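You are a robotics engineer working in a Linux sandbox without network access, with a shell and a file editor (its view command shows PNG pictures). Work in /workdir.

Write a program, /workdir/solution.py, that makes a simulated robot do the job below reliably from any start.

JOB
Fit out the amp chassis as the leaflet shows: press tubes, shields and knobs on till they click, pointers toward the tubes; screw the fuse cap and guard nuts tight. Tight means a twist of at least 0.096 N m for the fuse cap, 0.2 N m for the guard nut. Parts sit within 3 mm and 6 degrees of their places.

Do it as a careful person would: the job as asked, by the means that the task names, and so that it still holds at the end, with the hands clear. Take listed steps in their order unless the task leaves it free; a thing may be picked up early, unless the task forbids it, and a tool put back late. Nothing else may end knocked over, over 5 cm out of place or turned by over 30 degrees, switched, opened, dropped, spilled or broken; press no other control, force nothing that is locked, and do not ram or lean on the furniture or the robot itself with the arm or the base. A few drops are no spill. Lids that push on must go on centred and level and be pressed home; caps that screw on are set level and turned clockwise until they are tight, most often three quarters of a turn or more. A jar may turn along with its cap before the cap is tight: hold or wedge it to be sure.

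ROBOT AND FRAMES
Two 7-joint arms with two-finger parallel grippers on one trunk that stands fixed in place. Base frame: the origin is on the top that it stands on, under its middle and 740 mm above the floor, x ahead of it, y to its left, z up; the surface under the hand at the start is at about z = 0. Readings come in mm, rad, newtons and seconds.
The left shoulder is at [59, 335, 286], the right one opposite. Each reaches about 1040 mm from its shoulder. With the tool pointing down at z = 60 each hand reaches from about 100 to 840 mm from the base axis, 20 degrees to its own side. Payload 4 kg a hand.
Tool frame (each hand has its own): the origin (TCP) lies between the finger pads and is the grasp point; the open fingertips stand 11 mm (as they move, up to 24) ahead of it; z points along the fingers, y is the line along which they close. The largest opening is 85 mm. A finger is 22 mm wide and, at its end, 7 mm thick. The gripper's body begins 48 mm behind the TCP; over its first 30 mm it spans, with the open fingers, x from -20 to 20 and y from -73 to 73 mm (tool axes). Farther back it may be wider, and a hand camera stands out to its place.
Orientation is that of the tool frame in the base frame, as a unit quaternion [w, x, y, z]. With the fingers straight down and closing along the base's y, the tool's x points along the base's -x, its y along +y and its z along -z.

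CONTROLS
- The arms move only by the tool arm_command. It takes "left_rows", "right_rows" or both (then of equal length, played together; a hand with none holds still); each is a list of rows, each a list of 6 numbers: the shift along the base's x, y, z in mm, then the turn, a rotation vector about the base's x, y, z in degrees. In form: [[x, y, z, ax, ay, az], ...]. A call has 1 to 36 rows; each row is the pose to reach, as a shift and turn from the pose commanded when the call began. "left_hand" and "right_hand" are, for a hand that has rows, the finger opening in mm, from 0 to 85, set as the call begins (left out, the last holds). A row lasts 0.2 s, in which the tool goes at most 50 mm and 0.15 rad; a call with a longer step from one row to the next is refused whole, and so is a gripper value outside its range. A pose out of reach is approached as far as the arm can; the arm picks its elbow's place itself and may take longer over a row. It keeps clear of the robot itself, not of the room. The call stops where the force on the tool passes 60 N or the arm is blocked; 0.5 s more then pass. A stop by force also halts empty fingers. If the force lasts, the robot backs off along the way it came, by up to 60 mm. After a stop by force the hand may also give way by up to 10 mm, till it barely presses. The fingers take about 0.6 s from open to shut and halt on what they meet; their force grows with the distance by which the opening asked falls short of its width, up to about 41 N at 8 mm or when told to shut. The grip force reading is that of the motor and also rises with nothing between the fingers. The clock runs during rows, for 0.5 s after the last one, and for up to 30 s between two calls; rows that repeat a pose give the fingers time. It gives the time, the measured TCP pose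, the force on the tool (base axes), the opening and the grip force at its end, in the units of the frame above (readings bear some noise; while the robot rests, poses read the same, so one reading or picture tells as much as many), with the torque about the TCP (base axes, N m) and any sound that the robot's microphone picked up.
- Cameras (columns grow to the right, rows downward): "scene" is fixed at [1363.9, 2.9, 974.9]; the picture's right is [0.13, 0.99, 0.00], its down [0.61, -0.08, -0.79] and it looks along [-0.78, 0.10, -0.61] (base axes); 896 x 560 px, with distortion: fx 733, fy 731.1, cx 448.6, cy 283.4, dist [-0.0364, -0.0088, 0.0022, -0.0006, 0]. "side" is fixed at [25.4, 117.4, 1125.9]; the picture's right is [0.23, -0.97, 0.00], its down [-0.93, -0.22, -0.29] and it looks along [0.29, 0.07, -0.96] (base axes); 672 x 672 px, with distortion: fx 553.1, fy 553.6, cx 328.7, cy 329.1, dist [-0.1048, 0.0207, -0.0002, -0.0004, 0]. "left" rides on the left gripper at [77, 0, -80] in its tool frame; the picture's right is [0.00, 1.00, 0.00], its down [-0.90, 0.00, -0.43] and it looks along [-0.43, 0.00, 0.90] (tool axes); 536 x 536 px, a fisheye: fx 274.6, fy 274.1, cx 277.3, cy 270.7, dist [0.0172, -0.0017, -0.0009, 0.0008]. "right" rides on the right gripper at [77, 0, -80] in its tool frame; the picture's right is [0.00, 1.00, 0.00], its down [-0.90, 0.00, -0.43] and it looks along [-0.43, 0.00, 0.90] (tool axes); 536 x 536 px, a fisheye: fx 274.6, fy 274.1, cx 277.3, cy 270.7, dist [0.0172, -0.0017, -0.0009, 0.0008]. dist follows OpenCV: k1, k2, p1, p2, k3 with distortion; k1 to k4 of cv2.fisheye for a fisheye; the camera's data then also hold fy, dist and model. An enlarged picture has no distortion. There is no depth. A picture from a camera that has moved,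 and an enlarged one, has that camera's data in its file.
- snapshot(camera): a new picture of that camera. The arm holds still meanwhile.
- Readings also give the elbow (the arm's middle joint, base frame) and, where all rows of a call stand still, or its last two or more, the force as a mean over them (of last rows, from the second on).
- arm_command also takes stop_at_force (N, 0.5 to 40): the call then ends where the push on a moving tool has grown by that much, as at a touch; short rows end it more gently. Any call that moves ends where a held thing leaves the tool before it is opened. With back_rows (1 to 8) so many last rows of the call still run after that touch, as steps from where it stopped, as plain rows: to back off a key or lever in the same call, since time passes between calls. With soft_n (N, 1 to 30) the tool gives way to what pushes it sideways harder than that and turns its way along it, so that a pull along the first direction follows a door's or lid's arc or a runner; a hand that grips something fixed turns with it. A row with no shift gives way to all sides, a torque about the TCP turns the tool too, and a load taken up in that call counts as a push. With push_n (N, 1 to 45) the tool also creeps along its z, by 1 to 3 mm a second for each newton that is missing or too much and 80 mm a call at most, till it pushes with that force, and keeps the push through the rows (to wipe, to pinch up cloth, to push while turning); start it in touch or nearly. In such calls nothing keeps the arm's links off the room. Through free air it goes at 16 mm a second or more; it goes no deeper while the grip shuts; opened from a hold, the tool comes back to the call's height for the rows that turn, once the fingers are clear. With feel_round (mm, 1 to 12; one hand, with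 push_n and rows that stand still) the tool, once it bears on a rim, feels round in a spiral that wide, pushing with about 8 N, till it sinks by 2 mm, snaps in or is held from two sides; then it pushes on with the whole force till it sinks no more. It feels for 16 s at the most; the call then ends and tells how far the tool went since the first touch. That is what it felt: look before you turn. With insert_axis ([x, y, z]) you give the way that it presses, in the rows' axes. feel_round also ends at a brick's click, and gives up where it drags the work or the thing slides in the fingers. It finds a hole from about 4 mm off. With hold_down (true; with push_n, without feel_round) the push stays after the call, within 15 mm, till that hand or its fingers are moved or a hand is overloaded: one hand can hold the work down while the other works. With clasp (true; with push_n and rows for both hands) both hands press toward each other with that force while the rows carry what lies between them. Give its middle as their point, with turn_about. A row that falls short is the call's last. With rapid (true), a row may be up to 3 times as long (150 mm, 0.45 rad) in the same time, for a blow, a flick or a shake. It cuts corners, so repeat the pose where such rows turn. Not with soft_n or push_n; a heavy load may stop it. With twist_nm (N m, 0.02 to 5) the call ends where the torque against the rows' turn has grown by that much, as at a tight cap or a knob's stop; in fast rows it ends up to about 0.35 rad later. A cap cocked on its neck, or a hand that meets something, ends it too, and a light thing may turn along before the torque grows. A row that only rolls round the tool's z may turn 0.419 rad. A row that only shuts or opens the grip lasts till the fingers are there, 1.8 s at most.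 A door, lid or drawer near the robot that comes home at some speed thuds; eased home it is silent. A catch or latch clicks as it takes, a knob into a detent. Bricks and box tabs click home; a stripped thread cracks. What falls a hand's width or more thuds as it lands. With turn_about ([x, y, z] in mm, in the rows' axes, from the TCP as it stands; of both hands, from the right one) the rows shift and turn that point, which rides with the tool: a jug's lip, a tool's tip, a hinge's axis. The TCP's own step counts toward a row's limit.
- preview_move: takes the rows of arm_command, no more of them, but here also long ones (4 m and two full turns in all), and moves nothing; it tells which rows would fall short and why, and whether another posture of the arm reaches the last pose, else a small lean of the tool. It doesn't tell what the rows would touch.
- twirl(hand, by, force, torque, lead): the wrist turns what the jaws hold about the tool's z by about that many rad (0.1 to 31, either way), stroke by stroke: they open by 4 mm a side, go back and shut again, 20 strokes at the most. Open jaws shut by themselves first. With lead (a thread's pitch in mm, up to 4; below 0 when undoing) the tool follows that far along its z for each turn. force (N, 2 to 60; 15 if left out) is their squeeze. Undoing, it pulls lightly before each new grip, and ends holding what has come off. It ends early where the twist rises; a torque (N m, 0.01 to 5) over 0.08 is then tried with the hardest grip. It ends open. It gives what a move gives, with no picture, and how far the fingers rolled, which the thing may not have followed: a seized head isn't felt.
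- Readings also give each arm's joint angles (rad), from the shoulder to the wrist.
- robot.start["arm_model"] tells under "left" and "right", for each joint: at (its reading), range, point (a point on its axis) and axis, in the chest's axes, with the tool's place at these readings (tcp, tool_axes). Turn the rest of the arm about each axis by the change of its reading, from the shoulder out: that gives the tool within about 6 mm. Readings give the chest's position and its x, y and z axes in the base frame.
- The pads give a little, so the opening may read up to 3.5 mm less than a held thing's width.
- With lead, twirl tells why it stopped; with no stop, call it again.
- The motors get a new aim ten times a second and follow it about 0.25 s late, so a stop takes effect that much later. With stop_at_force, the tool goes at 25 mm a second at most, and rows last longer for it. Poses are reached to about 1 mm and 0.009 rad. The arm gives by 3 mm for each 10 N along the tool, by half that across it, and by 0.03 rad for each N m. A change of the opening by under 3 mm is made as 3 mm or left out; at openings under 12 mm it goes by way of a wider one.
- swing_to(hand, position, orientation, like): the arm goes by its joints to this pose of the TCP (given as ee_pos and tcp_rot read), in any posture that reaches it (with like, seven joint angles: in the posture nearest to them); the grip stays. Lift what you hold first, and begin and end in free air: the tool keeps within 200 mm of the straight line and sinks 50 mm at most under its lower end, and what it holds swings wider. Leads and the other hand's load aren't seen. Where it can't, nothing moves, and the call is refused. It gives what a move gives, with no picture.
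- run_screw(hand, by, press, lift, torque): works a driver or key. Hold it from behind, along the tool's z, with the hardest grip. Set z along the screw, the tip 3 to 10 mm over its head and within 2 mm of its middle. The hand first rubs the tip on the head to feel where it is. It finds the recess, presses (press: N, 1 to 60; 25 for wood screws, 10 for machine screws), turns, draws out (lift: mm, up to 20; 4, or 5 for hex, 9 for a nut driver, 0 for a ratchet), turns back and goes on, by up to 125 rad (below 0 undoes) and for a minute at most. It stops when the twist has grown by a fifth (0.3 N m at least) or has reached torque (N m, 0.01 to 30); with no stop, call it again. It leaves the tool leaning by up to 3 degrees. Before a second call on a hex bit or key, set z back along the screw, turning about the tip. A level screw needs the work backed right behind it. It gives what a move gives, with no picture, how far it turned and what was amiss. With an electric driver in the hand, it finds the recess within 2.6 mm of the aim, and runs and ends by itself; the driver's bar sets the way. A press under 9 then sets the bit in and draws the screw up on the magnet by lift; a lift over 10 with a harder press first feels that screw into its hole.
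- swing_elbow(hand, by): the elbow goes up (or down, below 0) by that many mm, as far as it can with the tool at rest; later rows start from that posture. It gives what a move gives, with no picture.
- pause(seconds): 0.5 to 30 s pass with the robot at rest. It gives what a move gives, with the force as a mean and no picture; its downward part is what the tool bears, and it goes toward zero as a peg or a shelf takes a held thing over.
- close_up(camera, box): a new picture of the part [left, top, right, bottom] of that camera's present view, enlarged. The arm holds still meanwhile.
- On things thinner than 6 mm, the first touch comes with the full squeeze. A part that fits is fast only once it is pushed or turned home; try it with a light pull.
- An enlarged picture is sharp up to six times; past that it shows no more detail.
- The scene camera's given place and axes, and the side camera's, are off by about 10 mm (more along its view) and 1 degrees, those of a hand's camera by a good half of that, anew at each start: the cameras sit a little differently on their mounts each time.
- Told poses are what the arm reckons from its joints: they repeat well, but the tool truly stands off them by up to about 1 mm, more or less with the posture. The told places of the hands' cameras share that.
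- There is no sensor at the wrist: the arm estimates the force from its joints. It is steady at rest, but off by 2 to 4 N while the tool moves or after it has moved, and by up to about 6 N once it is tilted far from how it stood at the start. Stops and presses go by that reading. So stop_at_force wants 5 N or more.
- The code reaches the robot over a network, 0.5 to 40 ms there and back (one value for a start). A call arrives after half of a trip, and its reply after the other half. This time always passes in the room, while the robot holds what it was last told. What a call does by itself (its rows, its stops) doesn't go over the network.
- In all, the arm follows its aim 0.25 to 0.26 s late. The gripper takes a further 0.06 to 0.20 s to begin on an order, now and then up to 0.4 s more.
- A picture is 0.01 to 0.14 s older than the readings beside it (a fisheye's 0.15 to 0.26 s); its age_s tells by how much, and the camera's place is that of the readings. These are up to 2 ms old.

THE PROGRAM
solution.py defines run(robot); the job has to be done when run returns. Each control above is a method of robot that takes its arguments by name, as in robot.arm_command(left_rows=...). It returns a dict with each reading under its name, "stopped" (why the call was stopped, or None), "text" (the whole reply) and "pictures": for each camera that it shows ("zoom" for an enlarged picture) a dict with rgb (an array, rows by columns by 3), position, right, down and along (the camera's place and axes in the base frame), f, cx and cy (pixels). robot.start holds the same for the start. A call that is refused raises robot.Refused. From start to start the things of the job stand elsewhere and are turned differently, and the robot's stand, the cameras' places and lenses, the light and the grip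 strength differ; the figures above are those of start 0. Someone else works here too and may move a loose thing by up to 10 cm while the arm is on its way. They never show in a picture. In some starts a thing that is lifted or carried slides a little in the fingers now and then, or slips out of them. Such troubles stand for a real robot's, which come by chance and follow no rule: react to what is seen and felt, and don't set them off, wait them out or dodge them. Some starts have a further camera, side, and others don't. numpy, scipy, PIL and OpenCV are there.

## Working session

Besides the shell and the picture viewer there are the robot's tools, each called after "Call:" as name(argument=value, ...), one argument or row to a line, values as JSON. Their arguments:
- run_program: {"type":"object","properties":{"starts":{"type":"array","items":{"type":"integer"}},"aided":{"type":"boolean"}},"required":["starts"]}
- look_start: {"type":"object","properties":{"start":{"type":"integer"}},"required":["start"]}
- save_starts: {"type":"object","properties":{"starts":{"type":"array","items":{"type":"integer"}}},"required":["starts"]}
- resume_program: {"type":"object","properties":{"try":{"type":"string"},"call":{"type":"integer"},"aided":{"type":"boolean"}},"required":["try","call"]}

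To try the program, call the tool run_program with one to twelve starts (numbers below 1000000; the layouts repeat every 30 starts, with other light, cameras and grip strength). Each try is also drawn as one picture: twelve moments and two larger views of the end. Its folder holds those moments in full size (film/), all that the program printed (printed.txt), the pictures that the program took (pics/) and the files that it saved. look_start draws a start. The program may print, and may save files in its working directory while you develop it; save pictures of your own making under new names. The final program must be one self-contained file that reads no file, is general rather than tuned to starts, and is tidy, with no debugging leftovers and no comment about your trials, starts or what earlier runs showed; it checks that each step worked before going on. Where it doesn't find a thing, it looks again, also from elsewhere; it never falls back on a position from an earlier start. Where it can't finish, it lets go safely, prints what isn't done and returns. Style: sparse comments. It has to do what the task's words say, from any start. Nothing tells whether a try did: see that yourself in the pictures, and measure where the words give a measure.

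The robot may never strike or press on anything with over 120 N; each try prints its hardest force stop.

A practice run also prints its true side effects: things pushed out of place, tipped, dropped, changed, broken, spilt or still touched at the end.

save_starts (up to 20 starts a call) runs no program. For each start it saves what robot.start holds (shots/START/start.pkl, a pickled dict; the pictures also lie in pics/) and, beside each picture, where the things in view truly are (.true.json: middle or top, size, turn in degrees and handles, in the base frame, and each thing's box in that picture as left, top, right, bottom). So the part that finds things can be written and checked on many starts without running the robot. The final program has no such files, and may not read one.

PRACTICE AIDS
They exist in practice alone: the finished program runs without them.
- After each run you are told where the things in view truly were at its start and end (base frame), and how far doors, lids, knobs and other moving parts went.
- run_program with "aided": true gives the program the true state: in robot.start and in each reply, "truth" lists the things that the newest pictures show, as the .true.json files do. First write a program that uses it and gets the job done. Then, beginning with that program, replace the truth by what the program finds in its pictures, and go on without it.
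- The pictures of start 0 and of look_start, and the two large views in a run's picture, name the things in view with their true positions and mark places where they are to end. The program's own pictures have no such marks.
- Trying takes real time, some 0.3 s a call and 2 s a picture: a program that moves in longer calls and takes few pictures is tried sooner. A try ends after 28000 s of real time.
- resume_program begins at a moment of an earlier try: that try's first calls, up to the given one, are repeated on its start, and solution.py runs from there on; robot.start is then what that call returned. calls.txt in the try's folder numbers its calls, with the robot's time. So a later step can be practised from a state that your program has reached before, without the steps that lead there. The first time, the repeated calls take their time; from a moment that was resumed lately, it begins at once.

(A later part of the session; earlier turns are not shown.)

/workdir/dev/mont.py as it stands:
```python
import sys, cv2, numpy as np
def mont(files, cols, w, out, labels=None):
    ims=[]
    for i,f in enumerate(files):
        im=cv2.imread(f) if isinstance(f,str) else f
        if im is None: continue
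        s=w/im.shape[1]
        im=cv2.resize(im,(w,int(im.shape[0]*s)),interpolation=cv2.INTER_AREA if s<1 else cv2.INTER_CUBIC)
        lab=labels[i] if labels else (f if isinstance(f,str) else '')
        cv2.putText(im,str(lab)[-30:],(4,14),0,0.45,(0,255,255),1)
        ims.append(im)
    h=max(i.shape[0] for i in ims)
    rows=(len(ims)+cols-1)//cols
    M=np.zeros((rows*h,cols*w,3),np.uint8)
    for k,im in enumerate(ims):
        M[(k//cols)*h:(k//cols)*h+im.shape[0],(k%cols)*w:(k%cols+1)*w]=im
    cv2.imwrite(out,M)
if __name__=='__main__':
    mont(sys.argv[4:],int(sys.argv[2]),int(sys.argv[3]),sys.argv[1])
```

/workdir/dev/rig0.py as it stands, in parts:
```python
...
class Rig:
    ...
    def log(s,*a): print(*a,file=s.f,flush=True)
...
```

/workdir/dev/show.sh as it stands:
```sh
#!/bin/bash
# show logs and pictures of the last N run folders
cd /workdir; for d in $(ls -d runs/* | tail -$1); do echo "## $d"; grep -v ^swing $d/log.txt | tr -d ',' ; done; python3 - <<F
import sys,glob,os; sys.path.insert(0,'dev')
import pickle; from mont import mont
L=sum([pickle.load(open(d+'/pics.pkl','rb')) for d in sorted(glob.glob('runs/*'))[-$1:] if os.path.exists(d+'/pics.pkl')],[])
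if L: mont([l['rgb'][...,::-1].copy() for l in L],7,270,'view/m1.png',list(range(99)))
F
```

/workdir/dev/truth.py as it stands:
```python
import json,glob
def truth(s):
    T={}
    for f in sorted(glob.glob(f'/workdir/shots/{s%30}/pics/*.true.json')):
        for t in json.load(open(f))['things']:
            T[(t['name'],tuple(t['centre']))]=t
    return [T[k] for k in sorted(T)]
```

```bash
cd /workdir; dev/show.sh 3 | cut -c1-420
```

```text
## runs/010_start0
===== guard
grip [ 334.  -336.2  129.8] -1 F [0.5 0.5 -0.1] Mz 0.0 w 46.4 12 
above [383.1 131.8 201.6] -90 F [0.6 1.2 -2.1] Mz -0.05 w 46.4 19 
touch [383.  132.1 176. ] -90 F [0.6 0.6 -1.1] Mz 0.02 w 46.4 23 ["stopped in row 16 (right hand): the force on the tool changed by as much as was asked; the commanded pose now lies on the row's line as far along as "]
truth tube guard [([383.0 131.0 112.0] 90.0 0)]
===== nut
grip [ 493.7 -210.4   31.7] -90 F [-0.1 0.3 5.0] Mz -0.06 w 24.8 32 
above [383.1 254.1 101.6] -90 F [0.9 0.6 -0.8] Mz -0.02 w 24.8 38 
touch [383.9 254.2  86.6] -90 F [2.2 1.1 0.9] Mz -0.03 w 24.8 41 ["stopped in row 9 (right hand): the force on the tool changed by as much as was asked; the commanded pose now lies on the row's line as far along as t"]
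up [382.9 254.2  92.6] -90 F [0.9 1.2 -0.6] Mz -0.09 w 35.2 43 
twirl [384.  253.6  93.4] -123 F [0.6 0.6 0.3] Mz -0.02 w 36.7 57 ['fingers rolled: 0.803' 'strokes: 2']
t: 57.2
left_ee_pos: [447.3 561.1 338.8]
left_tcp_rot: [0.001 0.001 1.0 0.0]
left_force: [0.1 0.1 -0.4]
left_mean force: [-0.04 0.0 -0.43]
left_ft_torque: [0.02 0.03 -0.02]
left_width: 85.2
left_gripper_force: 0.0
left_joint angles: [-0.117 0.365 0.639 1.363 -0.216 1.482 -2.398]
left_elbow: [212.0 354.0 678.0]
right_ee_pos: [383.3 253.4 93.9]
right_tcp_rot: [0.007 0.878 0.479 -0.002]
right_force: [0.6 0.6 0.3]
right_mean force: [0.27 0.1 0.34]
right_ft_torque: [-0.11 0.1 -0.02]
right_width: 36.7
right_gripper_force: 0.0
right_joint angles: [1.292 1.115 0.698 0.
truth guard nut [([383.0 254.0 69.0] 52.0 0)]
twirl [383.7 253.9  93.5] -116 F [0.3 0.0 -0.3] Mz -0.12 w 37.6 65 ['fingers rolled: 0.803' 'strokes: 1']
t: 64.7
left_ee_pos: [447.3 561.0 338.8]
left_tcp_rot: [0.0 0.001 1.0 0.0]
left_force: [0.0 0.1 -0.4]
left_mean force: [-0.05 0.03 -0.45]
left_ft_torque: [0.01 0.01 -0.02]
left_width: 85.2
left_gripper_force: 0.1
left_joint angles: [-0.117 0.365 0.639 1.363 -0.216 1.482 -2.4]
left_elbow: [212.0 354.0 678.0]
right_ee_pos: [383.0 253.7 94.0]
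right_tcp_rot: [0.001 0.848 0.531 0.001]
right_force: [0.3 0.0 -0.3]
right_mean force: [0.39 0.06 -0.24]
right_ft_torque: [-0.02 0.05 -0.12]
right_width: 37.6
right_gripper_force: 0.1
right_joint angles: [1.08 1.054 0.049 0.8
truth guard nut [([383.0 254.0 69.0] 6.0 0)]
twirl [383.8 253.9  93.1] -116 F [0.3 1.0 -0.1] Mz -0.03 w 37.6 72 ['fingers rolled: 0.803' 'strokes: 1']
t: 71.8
left_ee_pos: [447.3 561.0 338.8]
left_tcp_rot: [0.0 0.001 1.0 0.0]
left_force: [0.0 0.0 -0.5]
left_mean force: [-0.01 0.03 -0.44]
left_ft_torque: [0.02 0.04 -0.03]
left_width: 85.2
left_gripper_force: 0.0
left_joint angles: [-0.117 0.365 0.639 1.363 -0.216 1.482 -2.4]
left_elbow: [212.0 354.0 678.0]
right_ee_pos: [383.1 253.7 93.6]
right_tcp_rot: [-0.001 0.846 0.533 0.0]
right_force: [0.3 1.0 -0.1]
right_mean force: [0.34 0.88 -0.17]
right_ft_torque: [-0.04 0.06 -0.03]
right_width: 37.6
right_gripper_force: 0.0
right_joint angles: [0.965 1.075 -0.293 0.
truth guard nut [([383.0 254.0 69.0] -39.0 0)]
twirl [383.9 254.   93.6] -116 F [-0.1 0.9 0.1] Mz 0.01 w 37.6 79 ['fingers rolled: 0.803' 'strokes: 1']
t: 79.0
left_ee_pos: [447.3 561.0 338.8]
left_tcp_rot: [0.0 0.001 1.0 0.0]
left_force: [0.1 0.0 -0.4]
left_mean force: [0.02 0.02 -0.42]
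left_ft_torque: [0.02 0.04 -0.05]
left_width: 85.2
left_gripper_force: 0.0
left_joint angles: [-0.117 0.365 0.639 1.363 -0.216 1.482 -2.4]
left_elbow: [212.0 354.0 678.0]
right_ee_pos: [383.2 253.8 94.1]
right_tcp_rot: [0.001 0.849 0.529 0.0]
right_force: [-0.1 0.9 0.1]
right_mean force: [-0.04 1.04 0.12]
right_ft_torque: [-0.15 -0.04 0.01]
right_width: 37.6
right_gripper_force: 0.0
right_joint angles: [0.894 1.114 -0.539 0.78
truth guard nut [([383.0 254.0 69.0] -85.0 0)]
twirl [383.9 254.2  93.8] -116 F [-0.5 1.1 -0.2] Mz -0.09 w 37.6 86 ['fingers rolled: 0.803' 'strokes: 1']
t: 85.9
left_ee_pos: [447.3 561.0 338.8]
left_tcp_rot: [0.0 0.001 1.0 0.0]
left_force: [-0.1 0.1 -0.4]
left_mean force: [0.01 0.06 -0.4]
left_ft_torque: [0.01 0.02 -0.05]
left_width: 85.2
left_gripper_force: 0.1
left_joint angles: [-0.117 0.365 0.639 1.363 -0.216 1.482 -2.4]
left_elbow: [212.0 354.0 678.0]
right_ee_pos: [383.2 254.0 94.3]
right_tcp_rot: [-0.001 0.848 0.531 -0.001]
right_force: [-0.5 1.1 -0.2]
right_mean force: [-0.34 1.26 -0.33]
right_ft_torque: [-0.08 -0.1 -0.09]
right_width: 37.6
right_gripper_force: 0.1
right_joint angles: [0.848 1.145 -0.703
truth guard nut [([383.0 254.0 69.0] -132.0 0)]
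truth guard nut [([383.0 254.0 69.0] -132.0 0)]
## runs/010_start30
===== fuse
grip [ 394.6 -205.    54. ] -90 F [0.4 1.1 1.3] Mz 0.01 w 6.4 8 
above [253.4 -89.6 126. ] -90 F [-1.6 0.1 2.4] Mz 0.1 w 6.4 14 
touch [253.8 -89.5 100. ] -90 F [-2.1 -2.9 1.3] Mz 0.14 w 6.0 17 ["stopped in row 15 (right hand): the force on the tool changed by as much as was asked; the commanded pose now lies on the row's line as far along as "]
 step [253.9 -89.4 100. ] -90 F [-2.1 -3.1 3.6] Mz 0.15 w 6.0 18 
 step [254.  -89.4 100. ] -90 F [-2.5 -3.9 6.4] Mz 0.14 w 6.0 19 
 step [254.  -89.3 100. ] -90 F [-2.7 -4.2 9.0] Mz 0.15 w 6.0 20 
truth fuse [([253.0 -90.0 70.0] -90.0 0)]
===== cap
grip [ 380.8 -232.2   38.4] -90 F [-1.1 0.2 0.1] Mz -0.06 w 24.4 29 
above [253.8 -90.3 115.4] -45 F [-0.2 0.9 1.2] Mz 0.02 w 24.4 34 
touch [253.7 -89.8 103.2] -45 F [-0.9 0.1 3.4] Mz 0.07 w 24.4 36 ["stopped in row 8 (right hand): the force on the tool changed by as much as was asked; the commanded pose now lies on the row's line as far along as t"]
twirl [253.6 -90.3 101.3] 36 F [0.4 -0.9 2.4] Mz 0.07 w 37.3 61 ['fingers rolled: 7.994' 'strokes: 3']
truth fuse cap [([253.0 -90.0 82.0] -139.0 0)]
twirl [253.6 -89.9 100.8] 118 F [-0.9 -1.0 2.0] Mz 0.19 w 36.1 104 ['fingers rolled: 7.994' 'strokes: 4']
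truth fuse cap [([253.0 -90.0 80.0] 123.0 0)]
twirl [253.9 -90.1  99.9] -161 F [-2.1 0.1 0.9] Mz -0.02 w 37.3 130 ['fingers rolled: 2.601' 'strokes: 4' 'stopped: the twist at the wrist rose to the torque asked for']
truth fuse cap [([253.0 -90.0 80.0] -36.0 0)]
twirl [253.9 -90.1  99.9] -165 F [0.0 0.3 1.8] Mz -0.01 w 36.1 142 ['fingers rolled: 0.035' 'strokes: 2' 'stopped: the twist at the wrist rose to the torque asked for']
truth fuse cap [([253.0 -90.0 80.0] -39.0 0)]
truth fuse cap [([253.0 -90.0 80.0] -39.0 0)]
===== nut
grip [ 493.8 -210.9   36.1] -90 F [-0.9 -1.7 2.7] Mz 0.04 w 24.8 150 
above [383.6 254.1 107.8] -90 F [-0.5 -1.8 0.8] Mz 0.06 w 24.8 156 
touch [383.9 254.   91.3] -90 F [-1.2 -2.5 2.3] Mz 0.02 w 24.8 159 ["stopped in row 10 (right hand): the force on the tool changed by as much as was asked; the commanded pose now lies on the row's line as far along as "]
twirl [384.  254.   87.4] 69 F [0.6 -1.2 2.5] Mz 0.06 w 36.3 221 ['fingers rolled: 16.057' 'strokes: 6']
truth guard nut [([383.0 254.0 67.0] -87.0 0)]
twirl [383.8 254.3  83.8] 69 F [-0.7 -0.4 1.4] Mz 0.01 w 37.5 293 ['fingers rolled: 15.708' 'strokes: 6']
truth guard nut [([383.0 254.0 64.0] 94.0 0)]
twirl [383.7 253.7  82.6] 151 F [-2.6 -0.2 1.4] Mz -0.04 w 37.5 332 ['fingers rolled: 5.62' 'strokes: 4' 'stopped: the twist at the wrist rose to the torque asked for']
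truth guard nut [([383.0 254.0 63.0] 119.0 0)]
twirl [383.7 253.7  82.6] 148 F [-1.2 -0.1 0.7] Mz 0.0 w 37.5 343 ['fingers rolled: 0.035' 'strokes: 2' 'stopped: the twist at the wrist rose to the torque asked for']
truth guard nut [([383.0 254.0 63.0] 116.0 0)]
twirl [383.3 254.   82.6] 143 F [-0.3 1.5 0.2] Mz -0.04 w 37.3 355 ['fingers rolled: 0.035' 'strokes: 2' 'stopped: the twist at the wrist rose to the torque asked for']
truth guard nut [([383.0 254.0 63.0] 115.0 0)]
twirl [383.  254.5  82.4] 138 F [-1.2 -0.2 0.4] Mz -0.05 w 36.3 366 ['fingers rolled: 0.035' 'strokes: 2' 'stopped: the twist at the wrist rose to the torque asked for']
truth guard nut [([383.0 254.0 63.0] 117.0 0)]
truth guard nut [([383.0 254.0 63.0] 117.0 0)]
## runs/010_start60
===== shield
grip [256.6 415.8  71.4] 90 F [0.4 1.1 0.0] Mz 0.09 w 31.5 22 
above [309.2 235.2 144.3] 90 F [1.9 1.5 2.3] Mz 0.08 w 31.5 26 
touch [309.  235.6 119. ] 90 F [0.0 0.6 2.8] Mz -0.09 w 31.5 30 ["stopped in row 16 (left hand): the force on the tool changed by as much as was asked; the commanded pose now lies on the row's line as far along as t"]
 step [309.2 235.6 118.8] 90 F [-0.6 1.2 8.0] Mz -0.1 w 31.5 31 
 step [309.4 235.6 118.7] 90 F [-1.1 1.8 11.6] Mz -0.09 w 31.5 32 
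 step [309.6 235.4 118.4] 90 F [-1.8 2.1 14.7] Mz -0.08 w 31.5 33 
 step [309.6 235.4 118.2] 90 F [-0.7 3.2 20.7] Mz -0.14 w 31.5 34 
 step [309.8 235.2 118.1] 90 F [-1.1 3.4 23.6] Mz -0.13 w 31.5 35 
 step [309.8 235.  117.8] 90 F [-1.5 3.5 26.8] Mz -0.14 w 31.5 36 
 step [309.8 234.4 116. ] 90 F [-1.3 2.8 25.8] Mz 0.11 w 31.5 36 
 step [309.6 235.  114. ] 90 F [-0.9 5.4 24.6] Mz 0.25 w 31.5 37 ['heard: snap']
truth tube shield [([309.0 235.0 86.0] -95.0 0)]
```

```bash
cd /workdir
python3 - <<'EOF'
import sys; sys.path.insert(0,'dev')
import pickle; from mont import mont
L=pickle.load(open('runs/006_start0/log.pkl','rb'))
print(type(L),len(L))
mont([L[i]['rgb'][...,::-1].copy() for i in (18,19,20,21,22,23,13,14,15)],3,536,'view/m1.png',[18,19,20,21,22,23,13,14,15])
EOF
```

```text
<class 'list'> 36
```

View /workdir/view/m1.png

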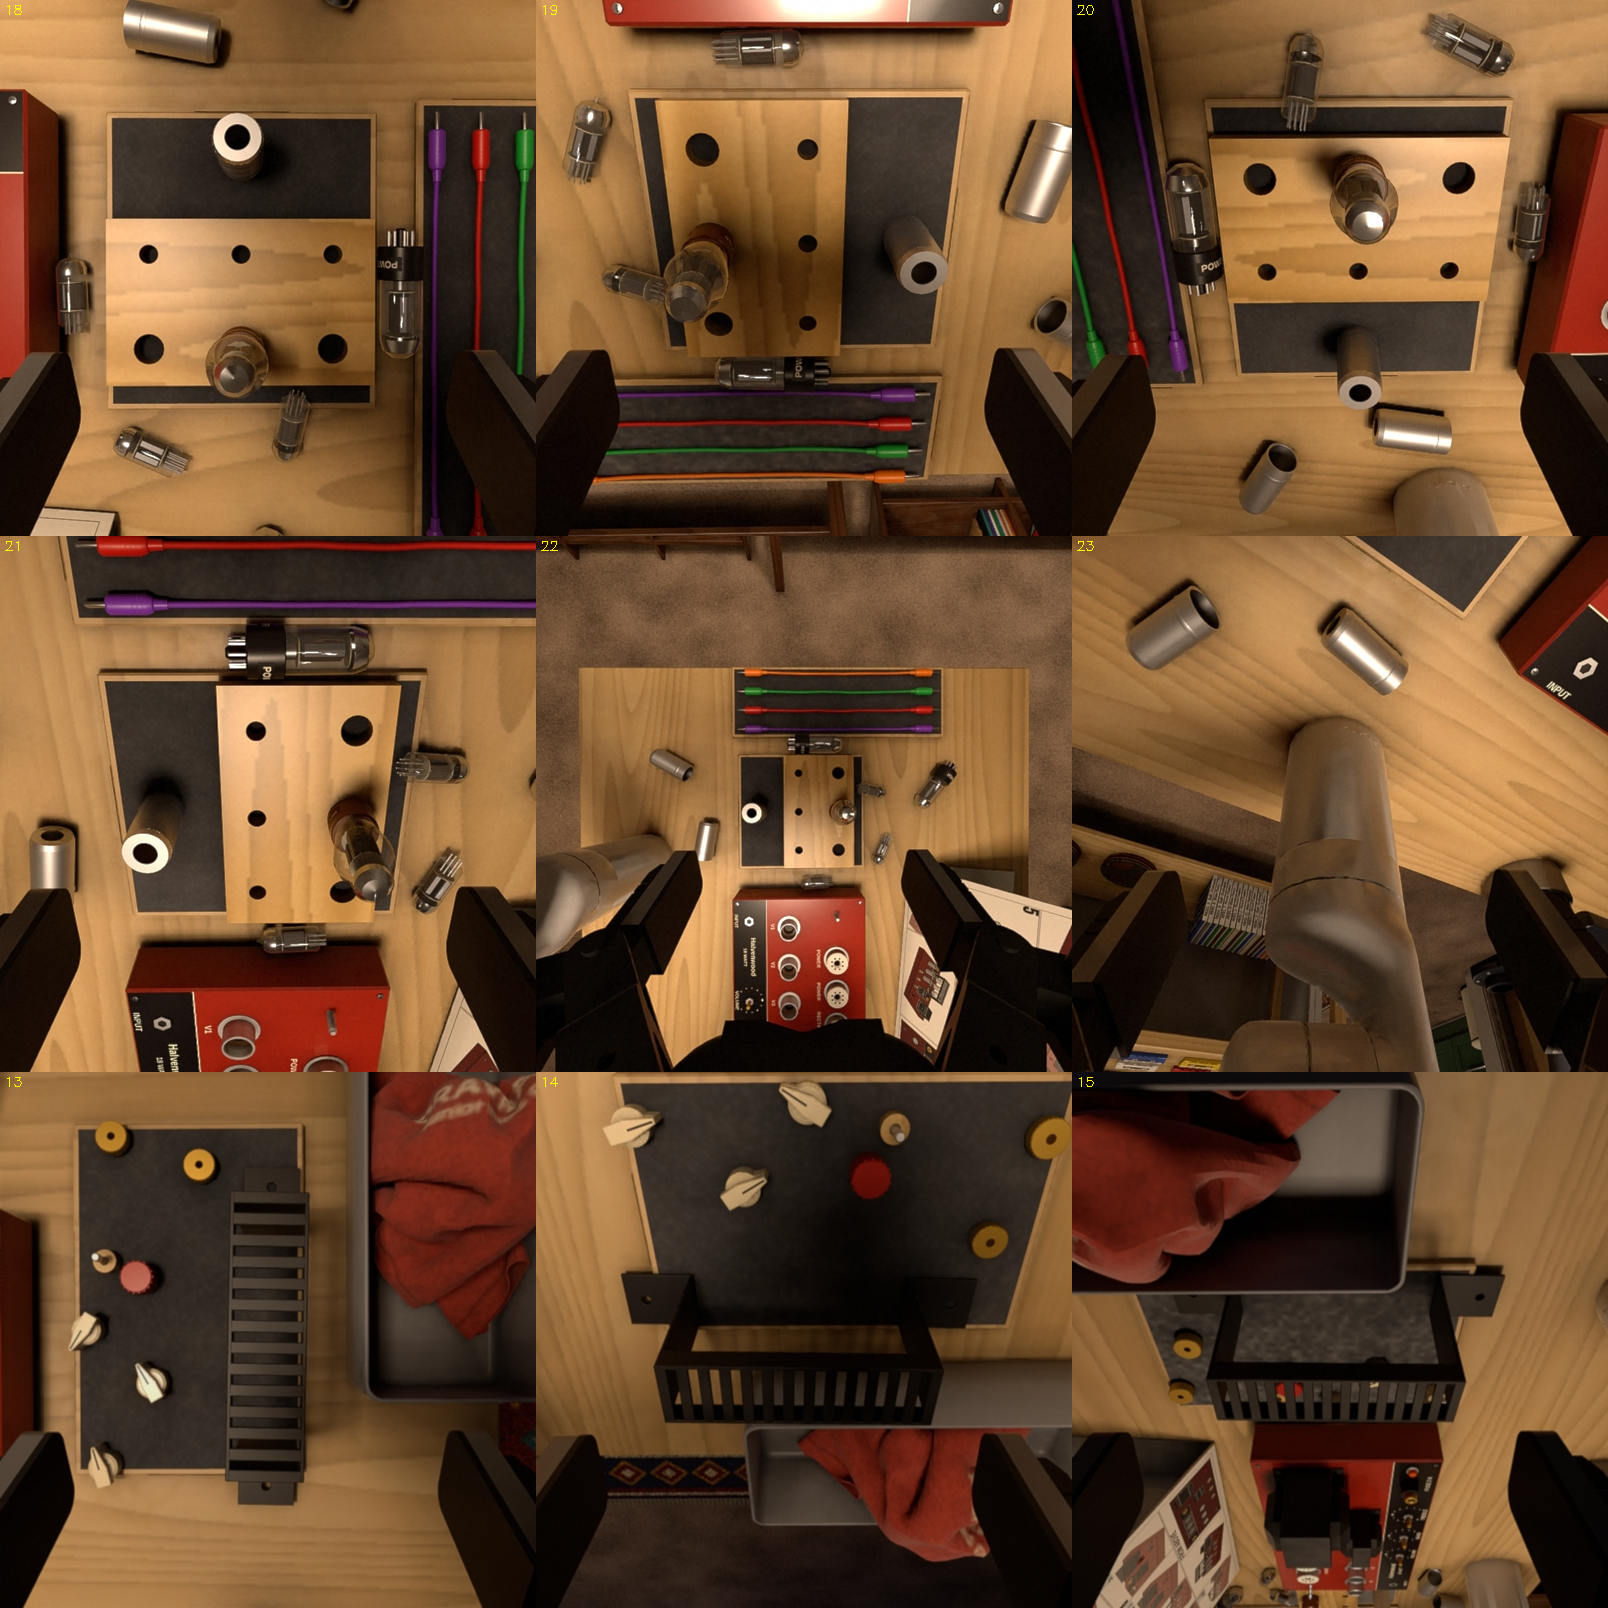

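```bash
cd /workdir; python3 - <<'EOF'
import sys; sys.path.insert(0,'dev')
import pickle,json,glob,os; from mont import mont
import cv2,numpy as np
ims=[]
for s in range(30):
    f=f'shots/{s}/pics/000_side.png'
    if not os.path.exists(f): f=f'shots/{s}/pics/000_scene.png'
    im=cv2.imread(f); T=json.load(open(f.replace('.png','.true.json')))['things']
    B=np.array([t['box'] for t in T]); x0,y0=B[:,:2].min(0)-25; x1,y1=B[:,2:].max(0)+25
    cx,cy=(x0+x1)/2,(y0+y1)/2; w=max(x1-x0,(y1-y0)*1.45)
    M=np.array([[400/w,0,200-cx*400/w],[0,400/w,138-cy*400/w]])
    ims.append(cv2.warpAffine(im,M,(400,276),flags=cv2.INTER_AREA))
mont(ims,5,400,'view/m1.png',list(range(30)))
EOF
```

```text
Traceback (most recent call last):
  File "<stdin>", line 9, in <module>
KeyError: 'box'
```

View /workdir/view/m1.png

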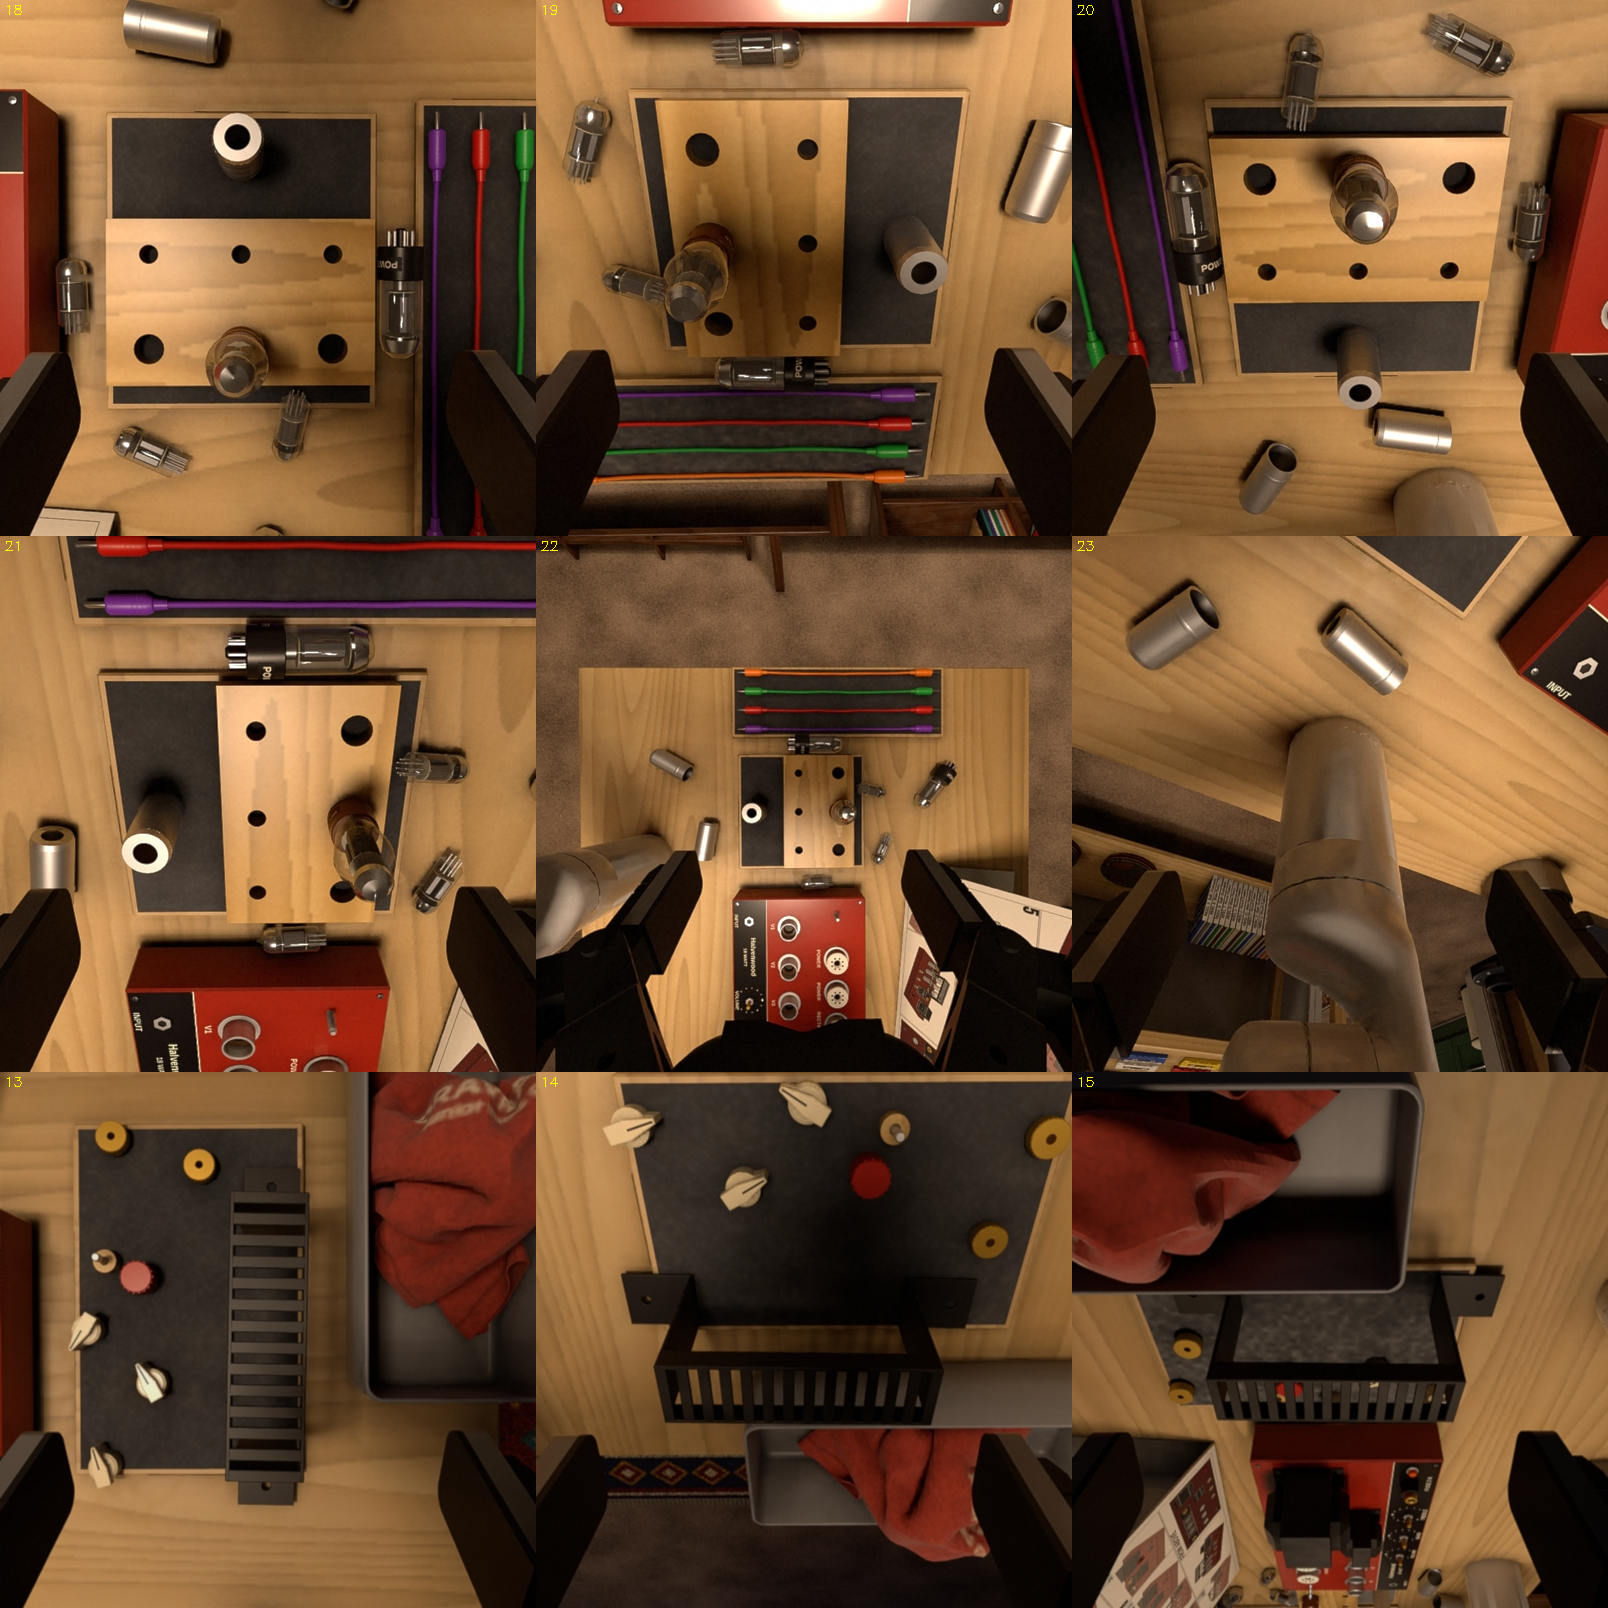

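```bash
cd /workdir; python3 - <<'EOF'
import sys; sys.path.insert(0,'dev')
import pickle,json,glob,os; from mont import mont
import cv2,numpy as np
ims=[]
for s in range(30):
    f=f'shots/{s}/pics/000_side.png'
    if not os.path.exists(f): f=f'shots/{s}/pics/000_scene.png'
    im=cv2.imread(f); T=json.load(open(f.replace('.png','.true.json')))['things']
    B=np.array([t['box'] for t in T if 'box' in t]); x0,y0=B[:,:2].min(0)-25; x1,y1=B[:,2:].max(0)+25
    cx,cy=(x0+x1)/2,(y0+y1)/2; w=max(x1-x0,(y1-y0)*1.45)
    M=np.array([[400/w,0,200-cx*400/w],[0,400/w,138-cy*400/w]])
    ims.append(cv2.warpAffine(im,M,(400,276),flags=cv2.INTER_AREA))
mont(ims,5,400,'view/m2.png',list(range(30)))
EOF
```

```text
(no output)
```

View /workdir/view/m2.png

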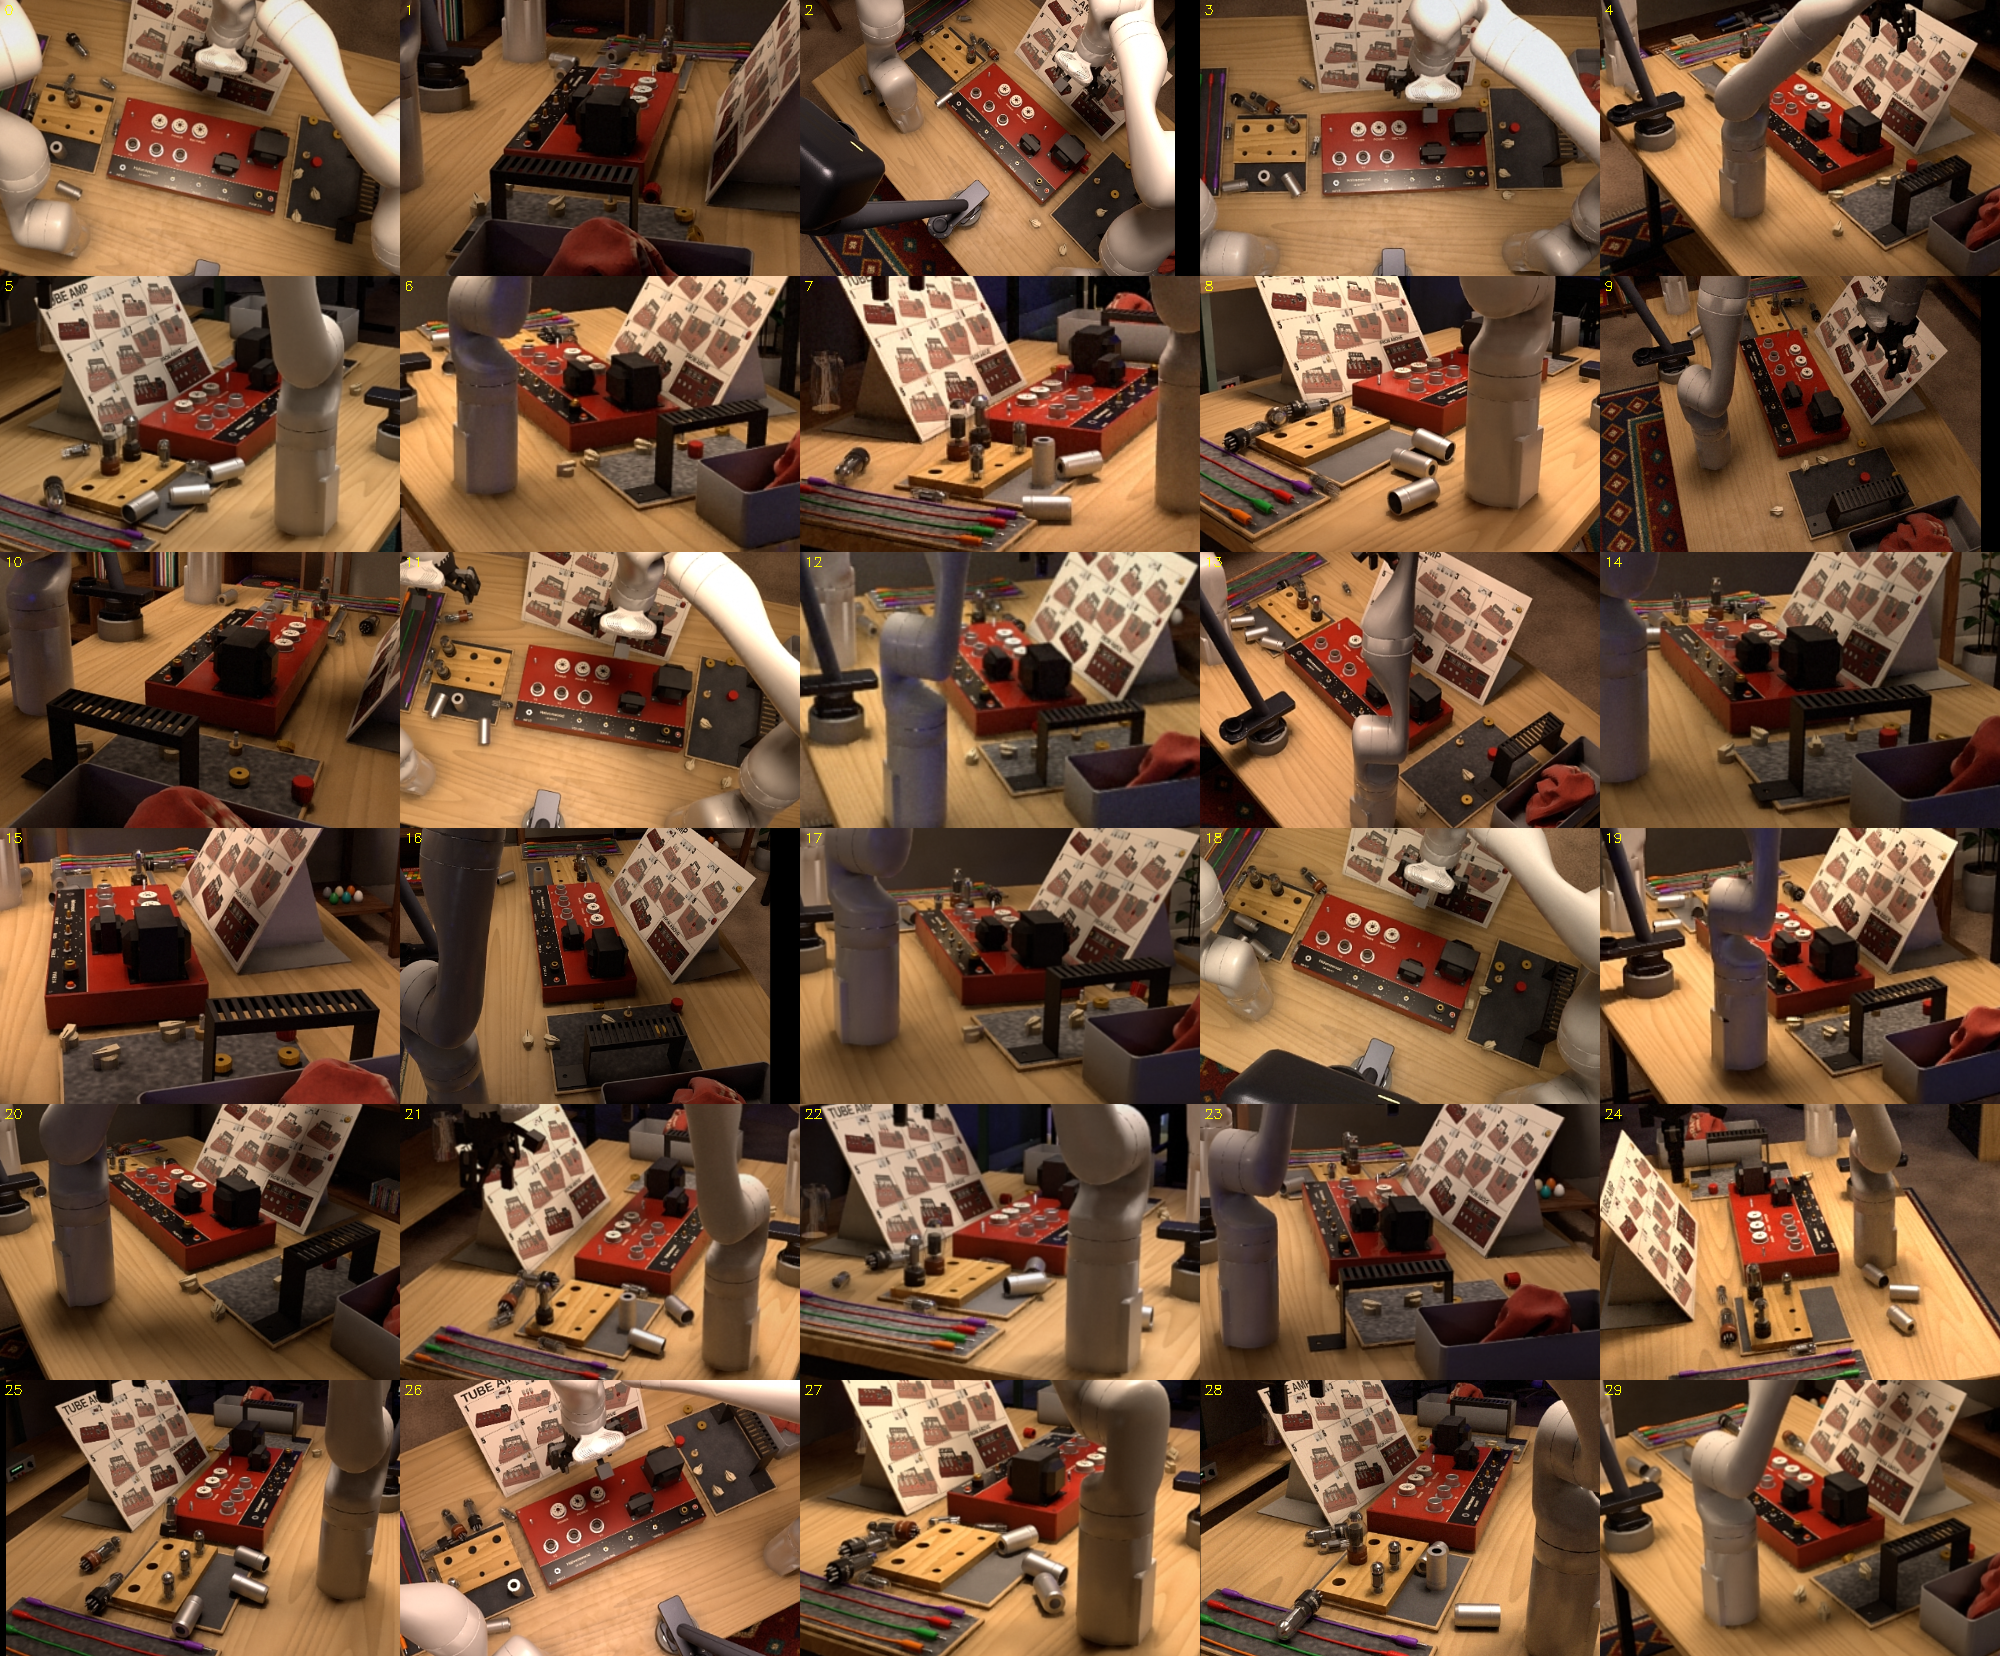

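```bash
cd /workdir
cat dev/meas.py; python3 - <<'EOF'
import sys; sys.path.insert(0,'dev')
import pickle,json,glob; from mont import mont
from truth import truth
keys=set()
for s in range(30):
    for t in truth(s): keys|=set(t)
print(keys)
st=pickle.load(open('shots/0/start.pkl','rb'))
print(st['arm_model']['left']['range'], st['arm_model']['left']['point'], st['arm_model']['left']['tcp'])
for h in ('left','right'):
    print(h,[tuple(round(x) for x in pickle.load(open(f'shots/{s}/start.pkl','rb'))[h+'_ee_pos']) for s in range(0,30,3)])
L=pickle.load(open('runs/006_start0/log.pkl','rb'))
mont([L[i]['rgb'][...,::-1].copy() for i in (0,1,2,16,17,24)],3,536,'view/m1.png',[0,1,2,16,17,24])
EOF
```

```text
exec(open('/workdir/dev/p1_core.py').read()); exec(open('/workdir/dev/p2_cam.py').read())
import pickle,sys
sys.path.insert(0,'/workdir/dev')
from mont import mont
np.set_printoptions(precision=2,suppress=True,linewidth=150)
M0=frame((77,0,-80),np.column_stack([[0,1,0],unit(vec(-.9026,0,-.4305)),unit(vec(-.4305,0,.9026))]))
def ortho(v,o,ex,ey,xr,yr,s,grid=10,gamma=1.0,lab=2):
    """image with columns along ex, rows along ey"""
    a=np.arange(xr[0],xr[1],1/s); b=np.arange(yr[0],yr[1],1/s)
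    P=np.array(o,float)+a[None,:,None]*np.array(ex,float)+b[:,None,None]*np.array(ey,float)
    uv=v.project(P); im=pixels(v.rgb,uv)*v.inside(uv,0)[...,None]
    im=(255*(im/255.)**gamma).astype(np.uint8)[...,::-1].copy()
    if grid:
        ov=im.copy()
        for g in range(int(np.ceil(xr[0]/grid))*grid,int(xr[1]),grid):
            x=int(round((g-xr[0])*s)); cv2.line(ov,(x,0),(x,len(b)),(255,255,0) if g%(5*grid)==0 else (0,255,0),1)
            if g%(lab*grid)==0: cv2.putText(im,str(g),(x+1,len(b)-3),0,.38,(255,255,255),1)
        for g in range(int(np.ceil(yr[0]/grid))*grid,int(yr[1]),grid):
            y=int(round((g-yr[0])*s)); cv2.line(ov,(0,y),(len(a),y),(255,255,0) if g%(5*grid)==0 else (0,255,0),1)
            if g%(lab*grid)==0: cv2.putText(im,str(g),(1,y-2),0,.38,(255,255,255),1)
        im=cv2.addWeighted(im,.8,ov,.2,0)
    return im
{'centre', 'box', 'size', 'yaw', 'name', 'foot_top_z', 'tilt'}
[[-3.05433, 3.05433], [-2.19911, 2.19911], [-3.05433, 3.05433], [0.03491, 2.53073], [-3.05433, 3.05433], [-2.04204, 2.04204], [-3.05433, 3.05433]] [[60.0, 330.0, -128.3], [59.4, 335.3, 0.0], [133.2, 350.4, 196.6], [211.9, 354.4, 391.7], [369.1, 489.9, 372.0], [447.1, 561.1, 362.6], [447.3, 560.9, 195.2]] [447.4, 560.9, 53.1]
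left [(448, 561, 339), (482, 452, 344), (366, 279, 376), (444, 119, 286), (421, 464, 355), (442, 444, 314), (377, 530, 379), (433, 454, 302), (464, 501, 354), (367, 278, 331)]
right [(452, 82, 272), (373, -53, 317), (368, -80, 359), (464, -365, 291), (375, 36, 275), (376, -3, 315), (375, 29, 249), (375, -25, 309), (499, -336, 244), (364, -97, 379)]
```

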